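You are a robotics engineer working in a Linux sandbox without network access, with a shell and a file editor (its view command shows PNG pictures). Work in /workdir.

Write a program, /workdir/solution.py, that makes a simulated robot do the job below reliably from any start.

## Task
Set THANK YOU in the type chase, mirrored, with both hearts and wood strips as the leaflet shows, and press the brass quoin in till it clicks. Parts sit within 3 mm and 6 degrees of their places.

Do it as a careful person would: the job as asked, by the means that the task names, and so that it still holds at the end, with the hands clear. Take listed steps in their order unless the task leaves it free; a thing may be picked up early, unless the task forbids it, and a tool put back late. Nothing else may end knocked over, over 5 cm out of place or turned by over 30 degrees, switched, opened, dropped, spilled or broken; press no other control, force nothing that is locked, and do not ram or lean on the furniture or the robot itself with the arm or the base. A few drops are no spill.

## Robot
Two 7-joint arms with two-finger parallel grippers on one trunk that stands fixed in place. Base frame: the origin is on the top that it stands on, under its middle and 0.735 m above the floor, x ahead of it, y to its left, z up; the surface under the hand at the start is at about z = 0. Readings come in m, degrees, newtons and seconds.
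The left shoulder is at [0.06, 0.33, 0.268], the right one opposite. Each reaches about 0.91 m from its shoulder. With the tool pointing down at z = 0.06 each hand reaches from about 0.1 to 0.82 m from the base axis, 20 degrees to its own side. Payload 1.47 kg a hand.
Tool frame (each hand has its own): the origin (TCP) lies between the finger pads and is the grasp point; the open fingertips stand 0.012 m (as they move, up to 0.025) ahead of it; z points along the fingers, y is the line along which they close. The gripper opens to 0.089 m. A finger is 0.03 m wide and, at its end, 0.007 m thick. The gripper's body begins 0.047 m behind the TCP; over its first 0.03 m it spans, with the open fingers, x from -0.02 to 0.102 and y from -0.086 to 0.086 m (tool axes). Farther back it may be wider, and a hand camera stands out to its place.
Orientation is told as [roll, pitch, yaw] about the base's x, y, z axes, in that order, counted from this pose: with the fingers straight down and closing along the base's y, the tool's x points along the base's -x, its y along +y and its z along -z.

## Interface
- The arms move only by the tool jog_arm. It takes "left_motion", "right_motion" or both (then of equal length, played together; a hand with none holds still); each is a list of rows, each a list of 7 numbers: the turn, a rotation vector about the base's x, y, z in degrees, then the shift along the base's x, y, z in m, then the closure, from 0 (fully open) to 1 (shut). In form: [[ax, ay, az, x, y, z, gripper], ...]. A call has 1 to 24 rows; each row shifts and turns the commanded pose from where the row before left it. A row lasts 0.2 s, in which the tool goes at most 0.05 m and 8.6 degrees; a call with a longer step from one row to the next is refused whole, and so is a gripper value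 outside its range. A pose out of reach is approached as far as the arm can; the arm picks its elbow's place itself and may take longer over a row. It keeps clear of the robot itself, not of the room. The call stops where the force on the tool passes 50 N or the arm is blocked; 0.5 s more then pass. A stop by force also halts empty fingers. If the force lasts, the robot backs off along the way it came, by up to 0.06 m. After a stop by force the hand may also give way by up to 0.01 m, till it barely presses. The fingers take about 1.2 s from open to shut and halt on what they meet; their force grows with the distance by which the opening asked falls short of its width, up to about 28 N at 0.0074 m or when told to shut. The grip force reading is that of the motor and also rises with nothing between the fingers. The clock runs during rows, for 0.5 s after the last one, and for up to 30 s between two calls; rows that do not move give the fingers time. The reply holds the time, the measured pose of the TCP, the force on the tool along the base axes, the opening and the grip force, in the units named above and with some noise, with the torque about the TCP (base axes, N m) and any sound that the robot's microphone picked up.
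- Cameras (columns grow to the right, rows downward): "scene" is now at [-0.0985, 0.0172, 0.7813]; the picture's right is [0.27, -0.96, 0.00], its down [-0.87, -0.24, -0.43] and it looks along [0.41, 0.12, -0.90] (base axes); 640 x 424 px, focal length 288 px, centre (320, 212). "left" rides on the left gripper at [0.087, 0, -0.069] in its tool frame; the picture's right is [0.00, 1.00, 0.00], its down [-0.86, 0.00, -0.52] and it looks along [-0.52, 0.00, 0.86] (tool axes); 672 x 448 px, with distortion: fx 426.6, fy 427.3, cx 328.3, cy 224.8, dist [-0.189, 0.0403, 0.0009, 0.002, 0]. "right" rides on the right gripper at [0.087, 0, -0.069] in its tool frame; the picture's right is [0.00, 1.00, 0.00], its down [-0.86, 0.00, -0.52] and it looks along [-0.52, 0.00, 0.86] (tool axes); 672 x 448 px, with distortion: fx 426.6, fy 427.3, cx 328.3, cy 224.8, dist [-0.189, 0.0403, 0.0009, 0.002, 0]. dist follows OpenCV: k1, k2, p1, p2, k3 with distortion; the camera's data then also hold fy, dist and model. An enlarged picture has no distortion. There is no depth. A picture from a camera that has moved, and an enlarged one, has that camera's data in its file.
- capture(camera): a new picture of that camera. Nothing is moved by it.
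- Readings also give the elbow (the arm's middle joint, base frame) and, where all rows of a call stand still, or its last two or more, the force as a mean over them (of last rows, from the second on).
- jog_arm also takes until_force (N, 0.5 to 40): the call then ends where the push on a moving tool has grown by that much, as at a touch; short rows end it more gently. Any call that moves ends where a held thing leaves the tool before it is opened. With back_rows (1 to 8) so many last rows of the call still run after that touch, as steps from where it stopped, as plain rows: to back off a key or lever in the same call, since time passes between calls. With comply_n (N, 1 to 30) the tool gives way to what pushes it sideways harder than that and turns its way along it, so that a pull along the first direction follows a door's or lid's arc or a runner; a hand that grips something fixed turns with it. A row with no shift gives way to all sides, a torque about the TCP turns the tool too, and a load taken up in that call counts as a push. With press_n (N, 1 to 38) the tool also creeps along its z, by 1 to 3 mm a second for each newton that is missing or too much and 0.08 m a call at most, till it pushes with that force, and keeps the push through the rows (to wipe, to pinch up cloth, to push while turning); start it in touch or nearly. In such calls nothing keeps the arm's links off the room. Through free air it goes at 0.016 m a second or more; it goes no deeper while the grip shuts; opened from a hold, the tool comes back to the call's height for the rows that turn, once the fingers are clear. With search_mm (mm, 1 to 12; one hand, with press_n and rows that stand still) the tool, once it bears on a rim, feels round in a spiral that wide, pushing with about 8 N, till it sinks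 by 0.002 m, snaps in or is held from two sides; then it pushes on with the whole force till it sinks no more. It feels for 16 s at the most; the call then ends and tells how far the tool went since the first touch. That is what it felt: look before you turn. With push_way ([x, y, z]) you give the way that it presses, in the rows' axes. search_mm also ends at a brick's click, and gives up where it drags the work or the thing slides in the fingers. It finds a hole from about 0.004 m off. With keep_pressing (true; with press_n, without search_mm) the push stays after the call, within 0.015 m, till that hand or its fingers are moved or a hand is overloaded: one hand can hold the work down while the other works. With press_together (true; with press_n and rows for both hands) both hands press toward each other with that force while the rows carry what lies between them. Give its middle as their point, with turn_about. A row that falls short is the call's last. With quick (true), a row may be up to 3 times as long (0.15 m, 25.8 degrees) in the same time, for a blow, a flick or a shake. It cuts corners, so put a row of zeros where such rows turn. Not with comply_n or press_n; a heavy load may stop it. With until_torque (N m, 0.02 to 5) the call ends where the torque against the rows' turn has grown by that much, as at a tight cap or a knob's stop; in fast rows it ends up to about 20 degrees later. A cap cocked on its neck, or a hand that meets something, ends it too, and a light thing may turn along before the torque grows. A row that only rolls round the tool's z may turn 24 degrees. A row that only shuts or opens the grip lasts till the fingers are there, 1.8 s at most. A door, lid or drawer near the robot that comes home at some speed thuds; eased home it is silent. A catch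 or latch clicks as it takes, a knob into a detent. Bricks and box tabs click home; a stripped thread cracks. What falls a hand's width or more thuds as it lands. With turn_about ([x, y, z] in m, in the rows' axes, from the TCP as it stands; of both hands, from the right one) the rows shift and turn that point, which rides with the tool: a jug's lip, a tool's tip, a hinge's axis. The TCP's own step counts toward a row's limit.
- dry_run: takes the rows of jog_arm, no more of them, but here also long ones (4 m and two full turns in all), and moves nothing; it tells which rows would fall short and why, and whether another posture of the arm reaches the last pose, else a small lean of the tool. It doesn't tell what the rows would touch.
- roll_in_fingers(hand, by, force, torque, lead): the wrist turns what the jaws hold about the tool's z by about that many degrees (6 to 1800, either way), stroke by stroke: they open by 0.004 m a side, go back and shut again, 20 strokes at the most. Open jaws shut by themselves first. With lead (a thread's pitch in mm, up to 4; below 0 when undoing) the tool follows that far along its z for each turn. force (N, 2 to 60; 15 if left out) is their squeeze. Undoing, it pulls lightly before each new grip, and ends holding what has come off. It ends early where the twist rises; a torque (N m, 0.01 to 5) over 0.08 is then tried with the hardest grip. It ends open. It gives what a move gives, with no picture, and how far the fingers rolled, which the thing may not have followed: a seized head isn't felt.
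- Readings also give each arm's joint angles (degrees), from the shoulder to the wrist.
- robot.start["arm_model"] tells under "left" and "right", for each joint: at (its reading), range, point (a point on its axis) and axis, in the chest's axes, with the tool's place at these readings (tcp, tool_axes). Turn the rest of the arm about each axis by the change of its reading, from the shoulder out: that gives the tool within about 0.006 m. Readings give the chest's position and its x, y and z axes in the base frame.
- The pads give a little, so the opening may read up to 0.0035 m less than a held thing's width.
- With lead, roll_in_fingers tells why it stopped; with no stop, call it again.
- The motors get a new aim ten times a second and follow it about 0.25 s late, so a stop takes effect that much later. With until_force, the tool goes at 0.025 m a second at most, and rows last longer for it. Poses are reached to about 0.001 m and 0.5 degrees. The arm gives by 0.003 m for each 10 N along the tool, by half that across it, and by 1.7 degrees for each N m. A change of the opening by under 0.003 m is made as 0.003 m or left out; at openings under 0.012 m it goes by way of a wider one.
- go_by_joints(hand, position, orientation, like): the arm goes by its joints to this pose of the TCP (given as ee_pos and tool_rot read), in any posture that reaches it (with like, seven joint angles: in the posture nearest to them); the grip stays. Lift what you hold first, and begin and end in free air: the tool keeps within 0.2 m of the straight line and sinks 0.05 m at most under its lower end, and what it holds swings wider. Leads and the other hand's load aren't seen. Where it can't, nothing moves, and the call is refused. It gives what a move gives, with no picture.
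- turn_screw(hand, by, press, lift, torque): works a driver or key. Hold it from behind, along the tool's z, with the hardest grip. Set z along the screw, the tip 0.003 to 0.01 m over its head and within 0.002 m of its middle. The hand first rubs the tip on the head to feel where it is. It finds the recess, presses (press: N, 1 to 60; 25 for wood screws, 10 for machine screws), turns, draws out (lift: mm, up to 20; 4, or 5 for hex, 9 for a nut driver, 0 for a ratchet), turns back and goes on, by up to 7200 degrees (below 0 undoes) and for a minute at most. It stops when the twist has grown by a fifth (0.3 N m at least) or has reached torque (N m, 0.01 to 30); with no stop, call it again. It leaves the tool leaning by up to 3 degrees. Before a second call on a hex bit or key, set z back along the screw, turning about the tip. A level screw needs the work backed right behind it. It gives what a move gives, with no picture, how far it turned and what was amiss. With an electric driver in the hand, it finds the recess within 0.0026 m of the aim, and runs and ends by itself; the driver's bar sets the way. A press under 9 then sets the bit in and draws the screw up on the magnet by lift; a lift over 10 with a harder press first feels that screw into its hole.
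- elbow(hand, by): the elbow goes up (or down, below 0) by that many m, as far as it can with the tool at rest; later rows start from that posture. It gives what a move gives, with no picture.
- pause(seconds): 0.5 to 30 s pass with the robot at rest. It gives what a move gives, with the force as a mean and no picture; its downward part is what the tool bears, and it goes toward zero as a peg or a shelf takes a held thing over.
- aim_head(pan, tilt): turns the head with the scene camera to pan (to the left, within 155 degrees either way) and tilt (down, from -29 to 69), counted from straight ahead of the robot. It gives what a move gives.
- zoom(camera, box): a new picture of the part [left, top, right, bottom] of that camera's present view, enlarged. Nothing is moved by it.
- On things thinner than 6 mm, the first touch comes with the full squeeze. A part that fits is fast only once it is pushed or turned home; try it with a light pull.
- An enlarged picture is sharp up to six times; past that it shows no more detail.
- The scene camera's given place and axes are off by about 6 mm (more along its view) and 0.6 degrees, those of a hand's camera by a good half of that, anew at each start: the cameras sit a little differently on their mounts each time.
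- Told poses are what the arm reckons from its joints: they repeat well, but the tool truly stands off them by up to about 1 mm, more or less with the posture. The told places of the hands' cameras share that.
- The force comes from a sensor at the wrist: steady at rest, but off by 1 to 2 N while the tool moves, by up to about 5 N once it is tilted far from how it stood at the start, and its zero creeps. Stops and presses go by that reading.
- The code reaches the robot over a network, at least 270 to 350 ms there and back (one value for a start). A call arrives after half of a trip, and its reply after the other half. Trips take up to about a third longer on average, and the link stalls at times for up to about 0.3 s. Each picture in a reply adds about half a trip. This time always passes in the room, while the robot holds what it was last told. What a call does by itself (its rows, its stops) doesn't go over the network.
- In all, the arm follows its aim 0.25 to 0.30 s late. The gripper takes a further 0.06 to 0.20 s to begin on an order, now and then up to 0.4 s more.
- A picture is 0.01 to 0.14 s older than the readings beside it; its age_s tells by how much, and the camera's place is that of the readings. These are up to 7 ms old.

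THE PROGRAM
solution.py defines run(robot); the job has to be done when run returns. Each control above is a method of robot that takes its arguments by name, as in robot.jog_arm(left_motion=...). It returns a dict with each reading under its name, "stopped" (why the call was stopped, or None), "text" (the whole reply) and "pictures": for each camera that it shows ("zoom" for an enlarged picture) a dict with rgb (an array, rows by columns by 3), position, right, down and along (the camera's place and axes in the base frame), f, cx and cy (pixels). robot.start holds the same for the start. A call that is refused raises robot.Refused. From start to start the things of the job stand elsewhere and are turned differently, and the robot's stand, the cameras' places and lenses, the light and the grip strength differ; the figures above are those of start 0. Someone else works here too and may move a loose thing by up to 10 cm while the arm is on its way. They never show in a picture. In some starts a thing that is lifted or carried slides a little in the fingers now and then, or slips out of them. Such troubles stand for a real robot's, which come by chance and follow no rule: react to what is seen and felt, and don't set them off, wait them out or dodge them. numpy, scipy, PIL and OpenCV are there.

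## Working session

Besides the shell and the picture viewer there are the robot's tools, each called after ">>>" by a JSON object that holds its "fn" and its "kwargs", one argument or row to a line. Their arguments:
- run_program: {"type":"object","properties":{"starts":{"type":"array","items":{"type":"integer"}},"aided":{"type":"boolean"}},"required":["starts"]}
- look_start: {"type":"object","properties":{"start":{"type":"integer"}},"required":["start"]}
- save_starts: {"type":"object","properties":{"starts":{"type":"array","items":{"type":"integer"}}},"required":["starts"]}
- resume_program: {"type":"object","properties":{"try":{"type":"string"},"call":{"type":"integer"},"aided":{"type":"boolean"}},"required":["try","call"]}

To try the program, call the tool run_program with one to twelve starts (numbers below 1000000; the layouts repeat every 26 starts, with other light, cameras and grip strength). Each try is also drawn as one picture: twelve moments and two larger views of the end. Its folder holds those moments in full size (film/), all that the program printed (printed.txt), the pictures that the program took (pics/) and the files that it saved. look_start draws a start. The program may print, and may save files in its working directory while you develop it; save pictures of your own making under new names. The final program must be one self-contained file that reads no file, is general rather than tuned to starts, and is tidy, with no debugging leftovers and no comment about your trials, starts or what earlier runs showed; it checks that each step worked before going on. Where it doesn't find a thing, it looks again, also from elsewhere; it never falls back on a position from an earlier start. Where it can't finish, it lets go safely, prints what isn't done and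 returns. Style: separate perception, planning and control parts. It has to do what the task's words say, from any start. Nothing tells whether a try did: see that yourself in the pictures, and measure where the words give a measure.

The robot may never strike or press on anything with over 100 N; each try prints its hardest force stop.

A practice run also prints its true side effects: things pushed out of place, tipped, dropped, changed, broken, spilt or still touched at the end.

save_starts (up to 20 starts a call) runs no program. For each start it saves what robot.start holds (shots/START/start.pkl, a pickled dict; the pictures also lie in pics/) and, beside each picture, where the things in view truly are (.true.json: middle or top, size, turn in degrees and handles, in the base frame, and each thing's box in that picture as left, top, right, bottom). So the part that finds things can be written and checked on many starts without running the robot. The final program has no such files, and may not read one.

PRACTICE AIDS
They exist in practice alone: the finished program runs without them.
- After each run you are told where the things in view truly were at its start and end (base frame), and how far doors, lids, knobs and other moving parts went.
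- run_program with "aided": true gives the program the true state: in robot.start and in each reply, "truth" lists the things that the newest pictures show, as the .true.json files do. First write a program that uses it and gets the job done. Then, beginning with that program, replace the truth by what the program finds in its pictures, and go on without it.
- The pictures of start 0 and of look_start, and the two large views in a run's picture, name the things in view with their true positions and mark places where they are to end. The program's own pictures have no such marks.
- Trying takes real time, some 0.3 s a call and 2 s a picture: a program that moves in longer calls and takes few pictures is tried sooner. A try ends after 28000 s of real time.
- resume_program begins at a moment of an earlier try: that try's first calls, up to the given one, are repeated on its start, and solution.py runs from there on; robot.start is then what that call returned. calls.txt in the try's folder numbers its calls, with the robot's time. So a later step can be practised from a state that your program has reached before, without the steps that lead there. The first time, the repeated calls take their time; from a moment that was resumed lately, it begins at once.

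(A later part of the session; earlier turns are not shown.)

View /workdir/pics/lay0.png

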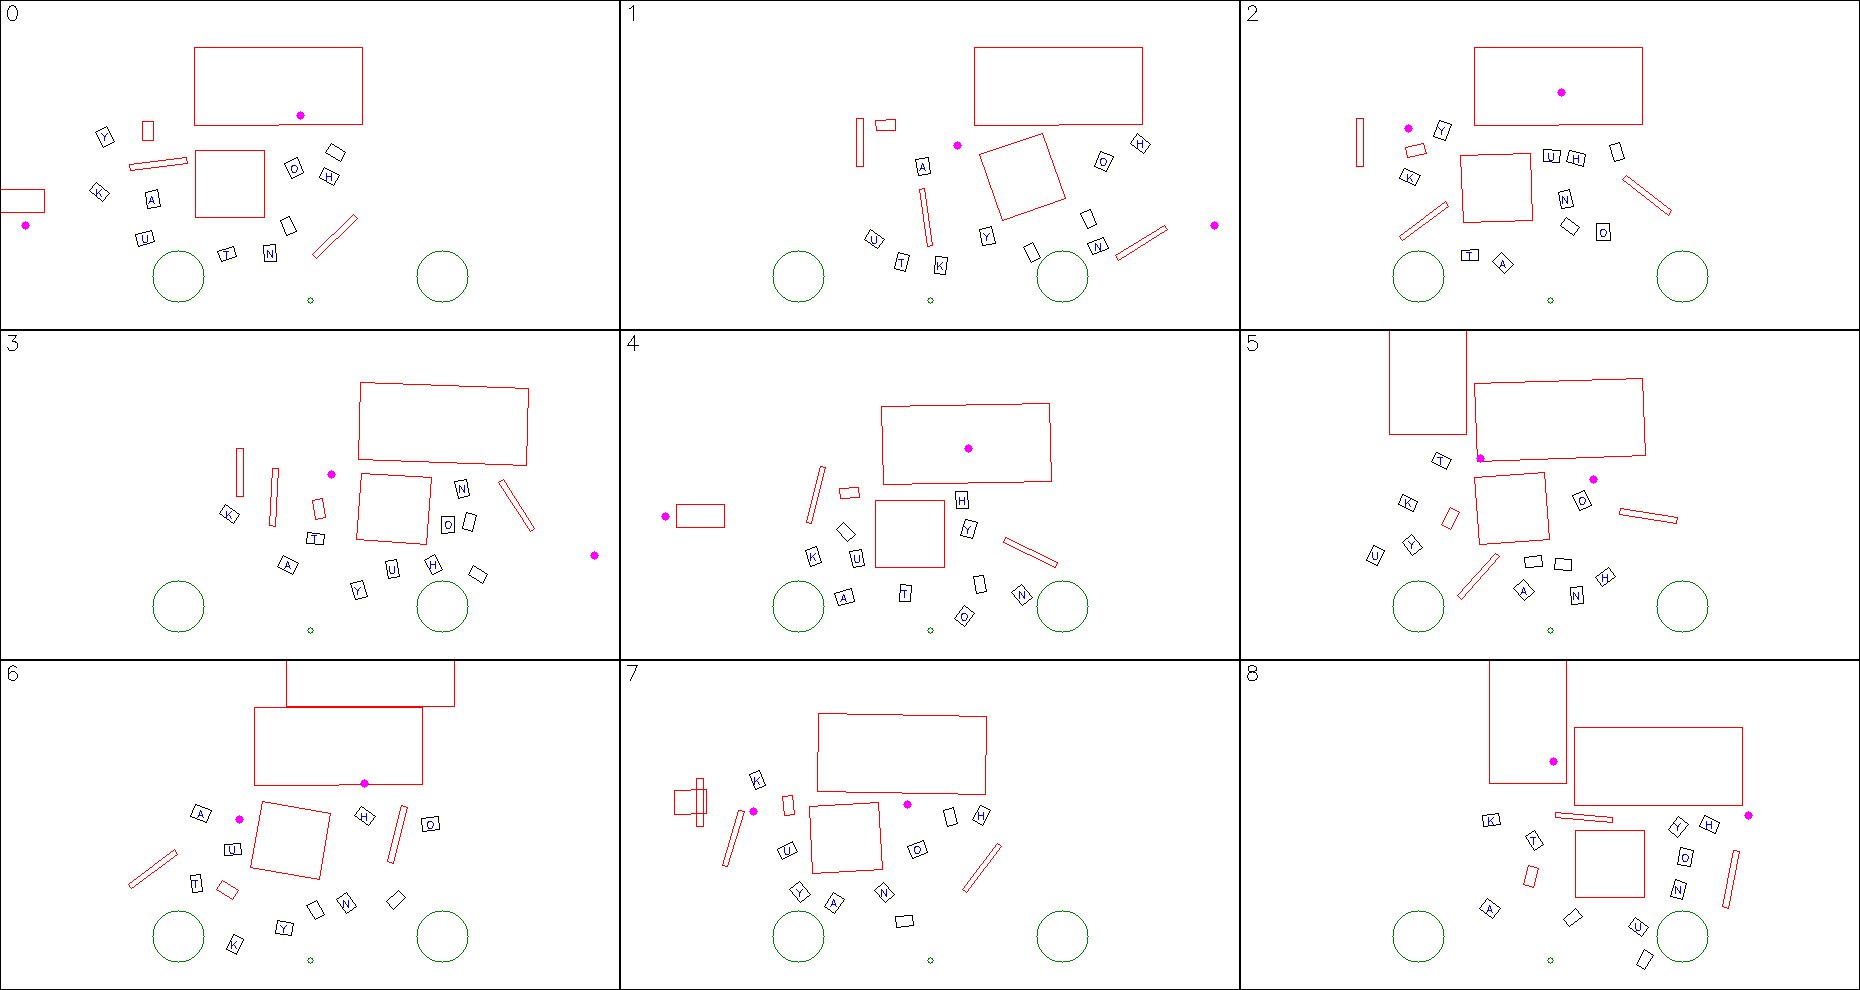

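View /workdir/pics/lay1.png

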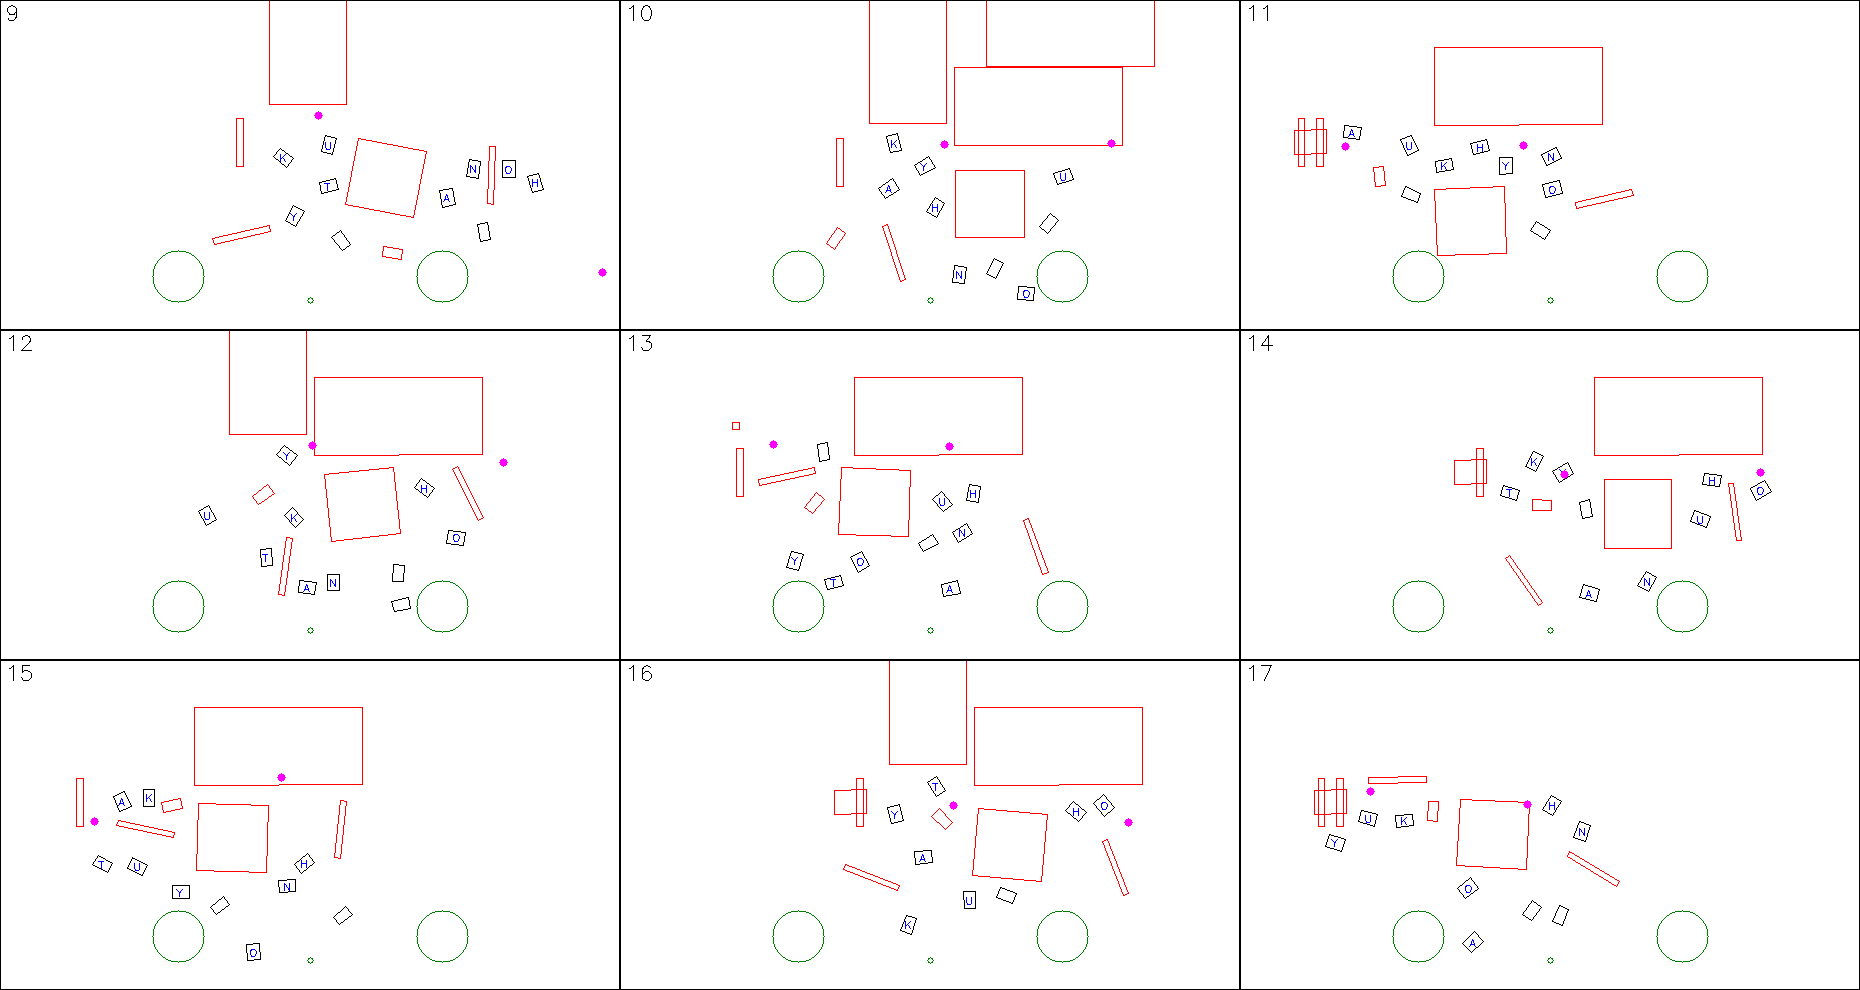

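View /workdir/pics/lay2.png

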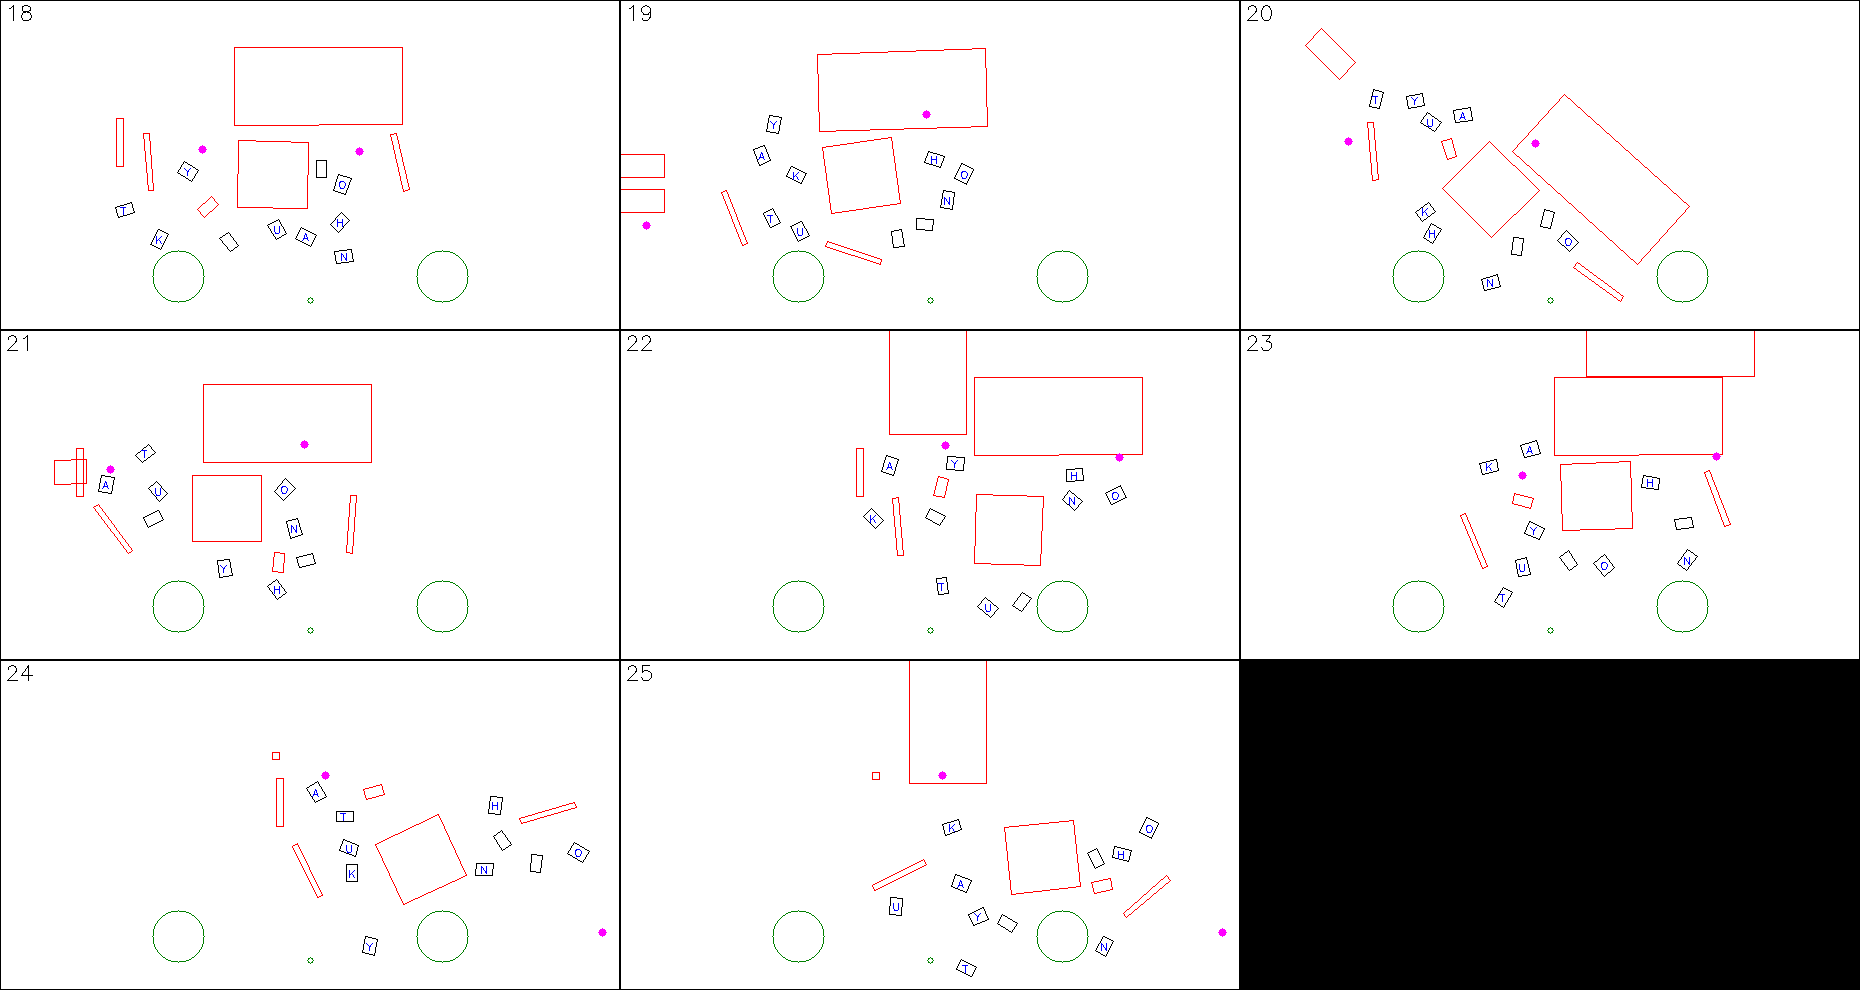

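```bash
cd /workdir; cat > solution.py <<'E'
import numpy as np
def run(robot):
    print(robot.start.keys())
    r=robot.zoom(camera='right',box=[130,50,400,230])
    print(r['text'])
    print({k:v for k,v in r['pictures']['zoom'].items() if k!='rgb'}, r['pictures']['zoom']['rgb'].shape)
    robot.zoom(camera='right',box=[390,50,660,230])
    robot.zoom(camera='right',box=[100,180,400,380])
    robot.zoom(camera='right',box=[390,180,672,380])
    robot.zoom(camera='right',box=[140,60,280,160])
    robot.zoom(camera='scene',box=[250,155,350,235])
    robot.zoom(camera='scene',box=[230,120,420,280])
    robot.zoom(camera='scene',box=[280,40,460,190])
    r=robot.jog_arm(right_motion=[[0,0,0,-0.04,0.035,0,0]]*5)
    print(r['text']); print(r['pictures'].keys())
    r=robot.jog_arm(right_motion=[[0,0,0,0,0,-0.04,0]]*4)
    print(r['text']); print(r['pictures'].keys())
    r=robot.capture(camera='right')
    print(r['text']); print(r['pictures'].keys())
    r=robot.dry_run(right_motion=[[0,0,0,-0.2,0,-0.1,0],[0,0,170,0,0,0,0],[0,0,0,0,0.4,0,0]])
    print(r)
E
```

```text
(no output)
```

>>> {"fn": "run_program", "kwargs": {
  "starts": [0],
  "aided": true
}}

```text
start 0: the program crashed; ended at 4 s after 9 calls; force stops 0; side effects: none; picture: runs/004_start0/film.png
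truly, at the start (base frame, m): type chase middle [0.29, 0.2, 0.009], turned -90.0 degrees; letter t type block middle [0.115, 0.207, 0.012], turned 20.0 degrees; letter h type block middle [0.308, -0.048, 0.012], turned -28.0 degrees; letter a type block middle [0.252, 0.393, 0.012], turned 100.0 degrees; letter n type block middle [0.117, 0.099, 0.012], turned 93.0 degrees; letter k type block middle [0.27, 0.526, 0.012], turned 140.0 degrees; wood furniture strip middle [0.34, 0.379, 0.006], turned 97.0 degrees; heart type block middle [0.369, -0.064, 0.012], turned -31.0 degrees; letter y type block middle [0.408, 0.512, 0.012], turned -61.0 degrees; letter o type block middle [0.33, 0.039, 0.012], turned 114.0 degrees; letter u type block middle [0.154, 0.412, 0.012], turned 14.0 degrees; heart type block middle [0.185, 0.054, 0.012], turned -67.0 degrees; wood furniture strip middle [0.159, -0.063, 0.006], turned -46.0 degrees; brass spring quoin middle [0.423, 0.405, 0.009], turned 0.0 degrees; type leaflet middle [0.534, 0.08, 0.133], turned -90.0 degrees; album front cover middle [0.247, 0.723, 0.011], turned 180.0 degrees
truly, at the end (base frame, m): type chase middle [0.29, 0.2, 0.009], turned -90.0 degrees; letter t type block middle [0.115, 0.207, 0.012], turned 20.0 degrees; letter h type block middle [0.308, -0.048, 0.012], turned -28.0 degrees; letter a type block middle [0.252, 0.393, 0.012], turned 100.0 degrees; letter n type block middle [0.117, 0.099, 0.012], turned 93.0 degrees; letter k type block middle [0.27, 0.526, 0.012], turned 140.0 degrees; wood furniture strip middle [0.34, 0.379, 0.006], turned 97.0 degrees; heart type block middle [0.369, -0.064, 0.012], turned -31.0 degrees; letter y type block middle [0.408, 0.512, 0.012], turned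 -61.0 degrees; letter o type block middle [0.33, 0.039, 0.012], turned 114.0 degrees; letter u type block middle [0.154, 0.412, 0.012], turned 14.0 degrees; heart type block middle [0.185, 0.054, 0.012], turned -67.0 degrees; wood furniture strip middle [0.159, -0.063, 0.006], turned -46.0 degrees; brass spring quoin middle [0.423, 0.405, 0.009], turned 0.0 degrees; type leaflet middle [0.534, 0.08, 0.133], turned -90.0 degrees; album front cover middle [0.247, 0.723, 0.011], turned 180.0 degrees
dict_keys(['stopped', 'text', 'clock', 'left_ee_pos', 'left_tool_rot', 'left_contact_force', 'left_torque', 'left_grip_width', 'left_gripper_force', 'left_joint angles', 'left_elbow', 'right_ee_pos', 'right_tool_rot', 'right_contact_force', 'right_torque', 'right_grip_width', 'right_gripper_force', 'right_joint angles', 'right_elbow', 'chest position', 'chest axes', 'head pan, tilt', 'truth', 'pictures', 'arm_model'])
2.29 times; it has an f, cx and cy of its own
{'position': array([0.3743, 0.0248, 0.4024]), 'right': array([-1.8e-03,  1.0e+00,  8.0e-04]), 'down': array([0.8565, 0.0012, 0.5162]), 'along': array([ 0.5162,  0.0017, -0.8565]), 'f': 978.2, 'cx': 498.4, 'cy': 435.6, 'age_s': 0.036} (448, 672, 3)
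Traceback (most recent call last):
  File "solution.py", line 14, in run
    r=robot.jog_arm(right_motion=[[0,0,0,-0.04,0.035,0,0]]*5)
Refused: row 1 steps farther than a row can; nothing moved
```

```bash
cd /workdir; ls -R runs/004_start0; cat runs/004_start0/calls.txt; cat runs/004_start0/pics/001*.json; cat > mont.py <<'E'
import sys,cv2,numpy as np
out=sys.argv[1]; cols=int(sys.argv[2]); sc=float(sys.argv[3]); fs=sys.argv[4:]
ims=[]
for f in fs:
    im=cv2.imread(f); im=cv2.resize(im,(int(672*sc),int(448*sc)),interpolation=cv2.INTER_AREA if sc<1 else cv2.INTER_CUBIC)
    cv2.putText(im,'/'.join(f.replace('/pics','').split('/')[-2:]),(3,14),0,0.45,(0,255,255),1); ims.append(im)
while len(ims)%cols: ims.append(ims[0]*0)
cv2.imwrite(out,np.vstack([np.hstack(ims[i:i+cols]) for i in range(0,len(ims),cols)]))
E
python3 - <<'E'
import cv2,glob,numpy as np
fs=sorted(glob.glob('/workdir/runs/004_start0/pics/*zoom*.png'))
print(fs)
ims=[cv2.resize(cv2.imread(f),(672,448)) for f in fs]
r=[cv2.rotate(i,cv2.ROTATE_180) for i in ims]
cv2.imwrite('/workdir/pics/m.png',np.vstack([np.hstack([r[3],r[2]]),np.hstack([r[1],r[0]])]))
cv2.imwrite('/workdir/pics/m2.png',np.vstack([np.hstack([r[4],ims[5]]),np.hstack([ims[6],ims[7]])]))
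E
```

```text
runs/004_start0:
calls.txt
film
film.png
pics
printed.txt
solution.py

runs/004_start0/film:
00_0s.png
01_0s.png
02_0s.png
03_0s.png
04_0s.png
05_0s.png
06_4s.png
07_4s.png
08_4s.png
09_4s.png
10_4s.png
11_4s.png

runs/004_start0/pics:
000_left.json
000_left.png
000_right.json
000_right.png
000_scene.json
000_scene.png
001_zoom.json
001_zoom.png
002_zoom.json
002_zoom.png
003_zoom.json
003_zoom.png
004_zoom.json
004_zoom.png
005_zoom.json
005_zoom.png
006_zoom.json
006_zoom.png
007_zoom.json
007_zoom.png
008_zoom.json
008_zoom.png
1 0.2 s zoom
2 0.8 s zoom
3 1.2 s zoom
4 1.8 s zoom
5 2.2 s zoom
6 2.7 s zoom
7 3.2 s zoom
8 3.7 s zoom
{"position": [0.3743, 0.0248, 0.4024], "right": [-0.0018, 1.0, 0.0008], "down": [0.8565, 0.0012, 0.5162], "along": [0.5162, 0.0017, -0.8565], "f": 978.2, "cx": 498.4, "cy": 435.6, "age_s": 0.036}['/workdir/runs/004_start0/pics/001_zoom.png', '/workdir/runs/004_start0/pics/002_zoom.png', '/workdir/runs/004_start0/pics/003_zoom.png', '/workdir/runs/004_start0/pics/004_zoom.png', '/workdir/runs/004_start0/pics/005_zoom.png', '/workdir/runs/004_start0/pics/006_zoom.png', '/workdir/runs/004_start0/pics/007_zoom.png', '/workdir/runs/004_start0/pics/008_zoom.png']
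```

View /workdir/pics/m.png

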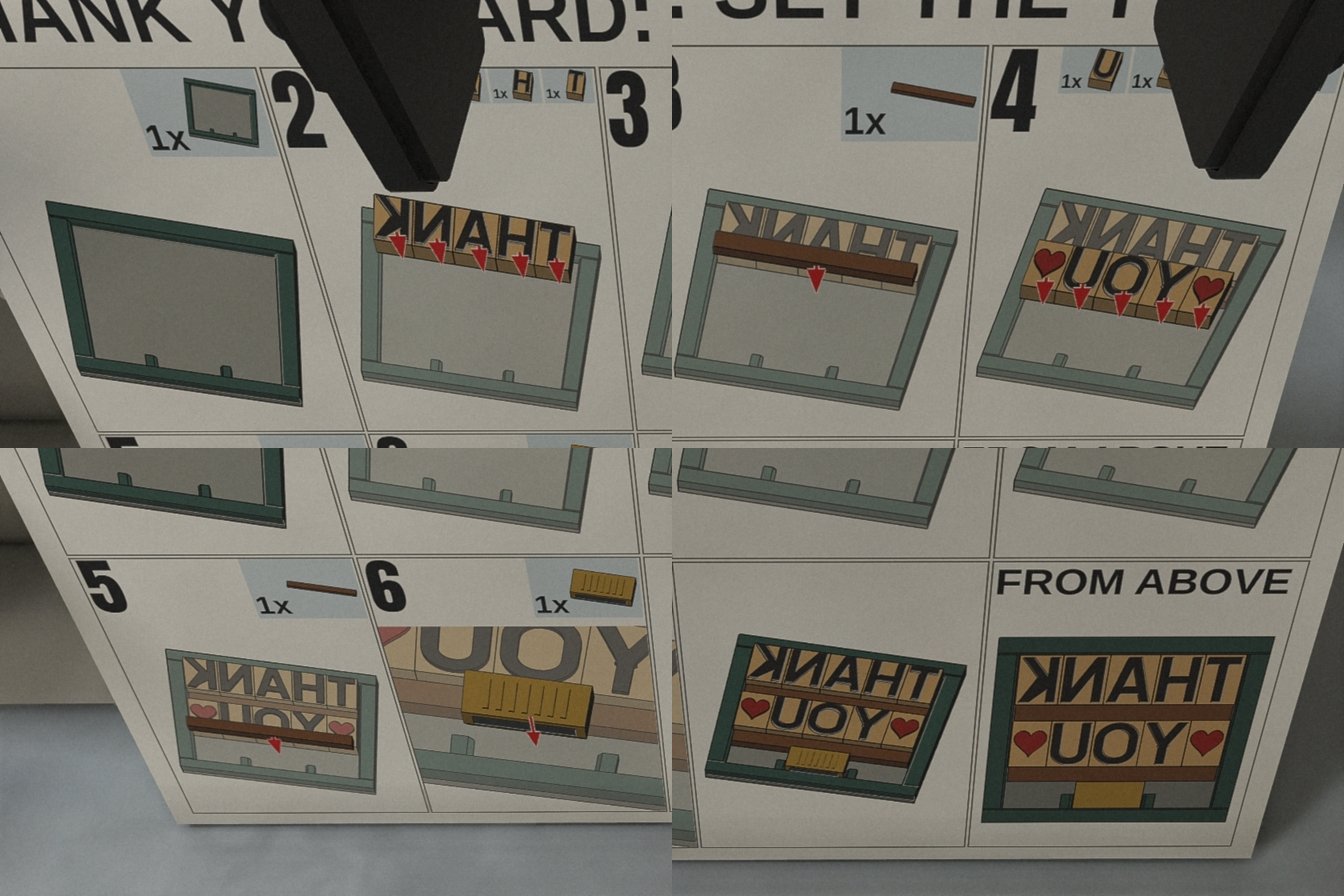

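View /workdir/pics/m2.png

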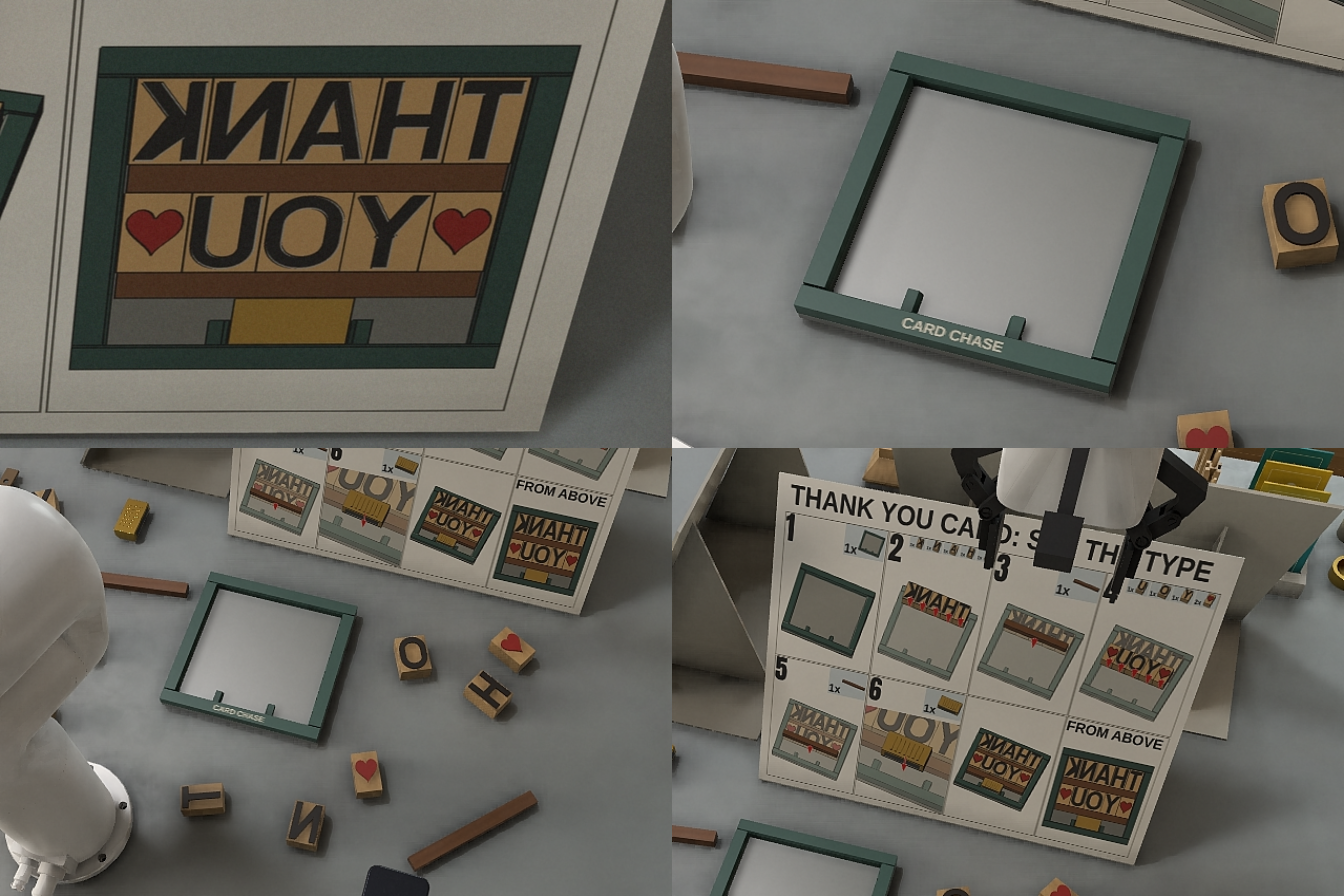

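```bash
cd /workdir; python3 mont.py pics/m.png 3 0.95 $(for s in 2 4 5 6 8 9 10 11 12; do echo shots/$s/pics/000_scene.png; done); python3 mont.py pics/m2.png 3 0.95 $(for s in 14 16 17 20 21 22 23 24 25; do echo shots/$s/pics/000_scene.png; done)
```

```text
(no output)
```

View /workdir/pics/m.png

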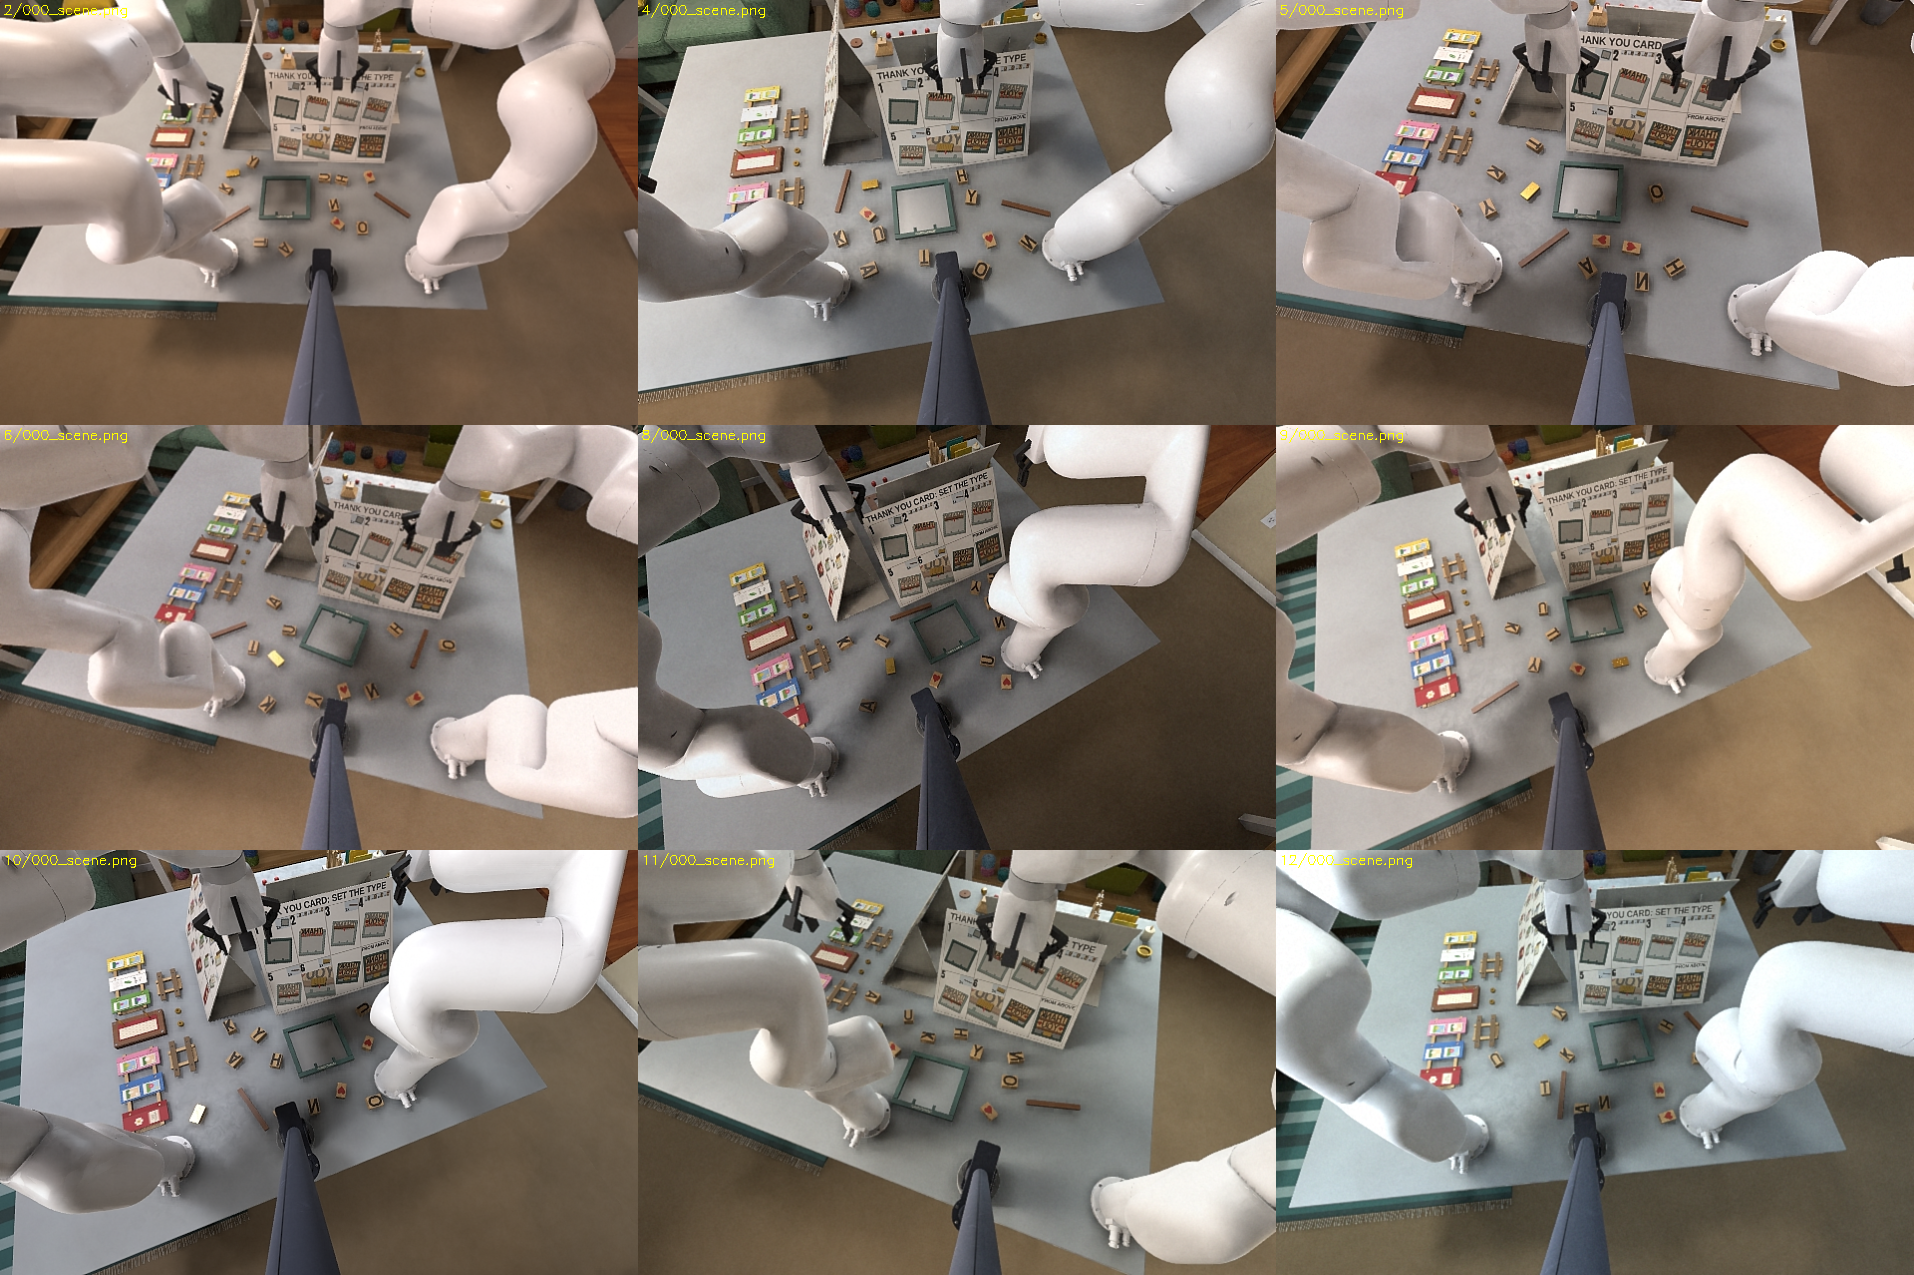

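View /workdir/pics/m2.png

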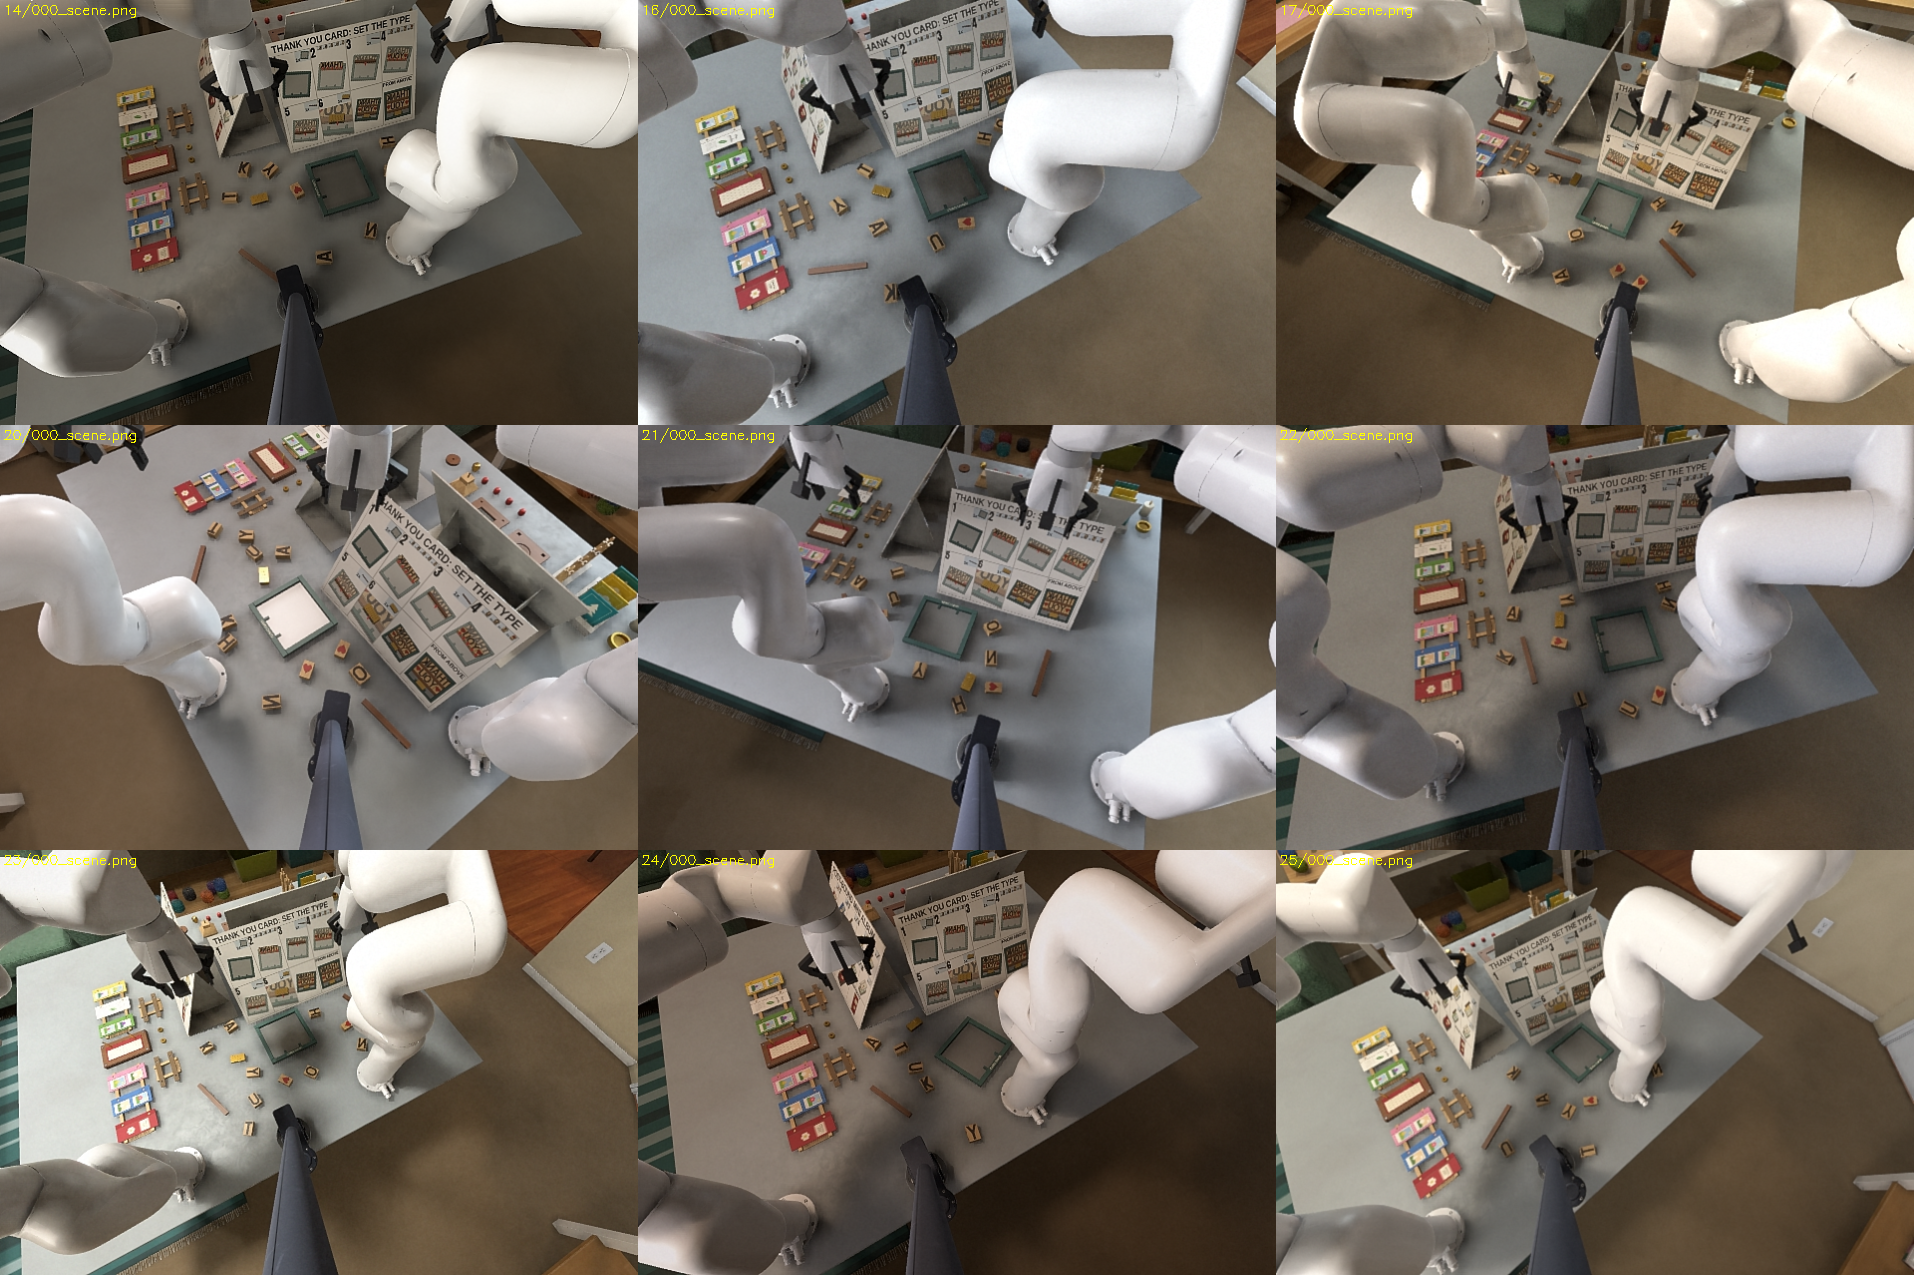

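```bash
cd /workdir; mkdir -p dev; cat > dev/xlib.py <<'E'
import numpy as np, pickle, cv2, time
from scipy.spatial.transform import Rotation as Rot
R0=np.diag([-1.,1,-1])
def rot(rpy): return Rot.from_euler('xyz',rpy,degrees=True).as_matrix()@R0
class X:
    def __init__(s,robot):
        s.robot=robot; s.r=robot.start; s.g={'left':0,'right':0}; s.n=0; s.truth=robot.start.get('truth'); s.log=[]
    def pose(s,h): return np.array(s.r[h+'_ee_pos']),rot(s.r[h+'_tool_rot'])
    def jog(s,h,rows,**k):
        for i in range(0,len(rows),24):
            s.r=s.robot.jog_arm(**{h+'_motion':rows[i:i+24]},**k)
            if s.r['stopped']: print('STOPPED',s.r['stopped']); break
        return s.r
    def move(s,h,p,rpy=None,g=None,step=0.04,**k):
        p0,Ra=s.pose(h)
        rv=np.zeros(3) if rpy is None else Rot.from_matrix(rot(rpy)@Ra.T).as_rotvec(degrees=True)
        d=np.array(p)-p0
        n=int(max(1,np.ceil(np.linalg.norm(d)/step),np.ceil(np.linalg.norm(rv)/8)))
        if g is not None: s.g[h]=g
        return s.jog(h,[[*map(float,rv/n),*map(float,d/n),s.g[h]]]*n,**k)
    def grip(s,h,g):
        s.g[h]=g; return s.jog(h,[[0,0,0,0,0,0,g]])
    def save(s,tag,r):
        d={k:v for k,v in r.items() if k not in('pictures',)}
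        d['state']={k:v for k,v in s.r.items() if k not in('pictures','text')}
        for c,p in r['pictures'].items():
            d['pic']=p
        pickle.dump(d,open(f'{s.n:03d}_{tag}.pkl','wb')); s.n+=1
    def cap(s,cam,tag=''):
        r=s.robot.capture(camera=cam); s.save(tag+'_'+cam,r); return r
    def zoom(s,cam,box,tag=''):
        r=s.robot.zoom(camera=cam,box=[float(b) for b in box]); s.save(tag+'_z'+cam,r); return r
    def brief(s,h):
        return {k[len(h)+1:]:v for k,v in s.r.items() if k.startswith(h)}
E
cat > dev/e1.py <<'E'
def run(robot):
    x=X(robot)
    print(x.truth if not isinstance(x.truth,list) else x.truth[:2])
    h='right'
    r=x.move(h,[0.28,0.2,0.33]); print(r['text'],r['pictures'].keys())
    r=x.move(h,[0.28,0.2,0.16]); print(x.brief(h))
    r=x.cap(h,'chase'); print(r['text'])
    x.zoom(h,[100,60,570,380],'chase')
    x.move(h,[0.30,0.2,0.15],[0,31,0]); print(x.brief(h))
    x.cap(h,'chasetop')
    x.move(h,[0.28,0.2,0.07],[0,0,0]); print(x.brief(h))
    x.cap(h,'chase')
    x.move(h,[0.23,0.2,0.05],[0,0,0]); print(x.brief(h))
    x.cap(h,'chase')
    x.move(h,[0.25,0.2,0.06],[0,0,80]); print(x.brief(h))
    x.cap(h,'chase')
    x.move(h,[0.24,0.2,0.06],[0,0,150]); print(x.brief(h))
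    x.cap(h,'chase')
    x.zoom(h,[186,100,486,300],'chase')
    x.move(h,[0.25,0.2,0.1],[0,0,80])
    x.move(h,[0.185,0.054,0.1],[0,0,0]); print(x.brief(h))
    x.cap(h,'heart')
    x.zoom(h,[236,130,436,260],'heart')
    for g in(0.25,0.5,0.75,1):
        x.grip(h,g); print(g,x.brief(h)); x.cap(h,'grip')
    x.grip(h,0)
    print(robot.dry_run(right_motion=[[0,0,0,-0.2,0,0,0],[0,0,170,0,0,0,0],[0,0,0,0,0.8,0,0]]))
    h='left'
    x.move(h,[0.40,0.42,0.25]); x.move(h,[0.41,0.405,0.07]); print(x.brief(h))
    x.cap(h,'quoin'); x.zoom(h,[236,160,436,290],'quoin')
    x.move(h,[0.423,0.405,0.07],[0,0,-80]); print(x.brief(h))
    x.cap(h,'quoin'); x.zoom(h,[236,160,436,290],'quoin')
    x.move(h,[0.423,0.405,0.07],[0,0,0]);x.move(h,[0.423,0.405,0.07],[0,0,80]); print(x.brief(h))
    x.cap(h,'quoin'); x.zoom(h,[236,160,436,290],'quoin')
E
cat dev/xlib.py dev/e1.py > solution.py
```

```text
(no output)
```

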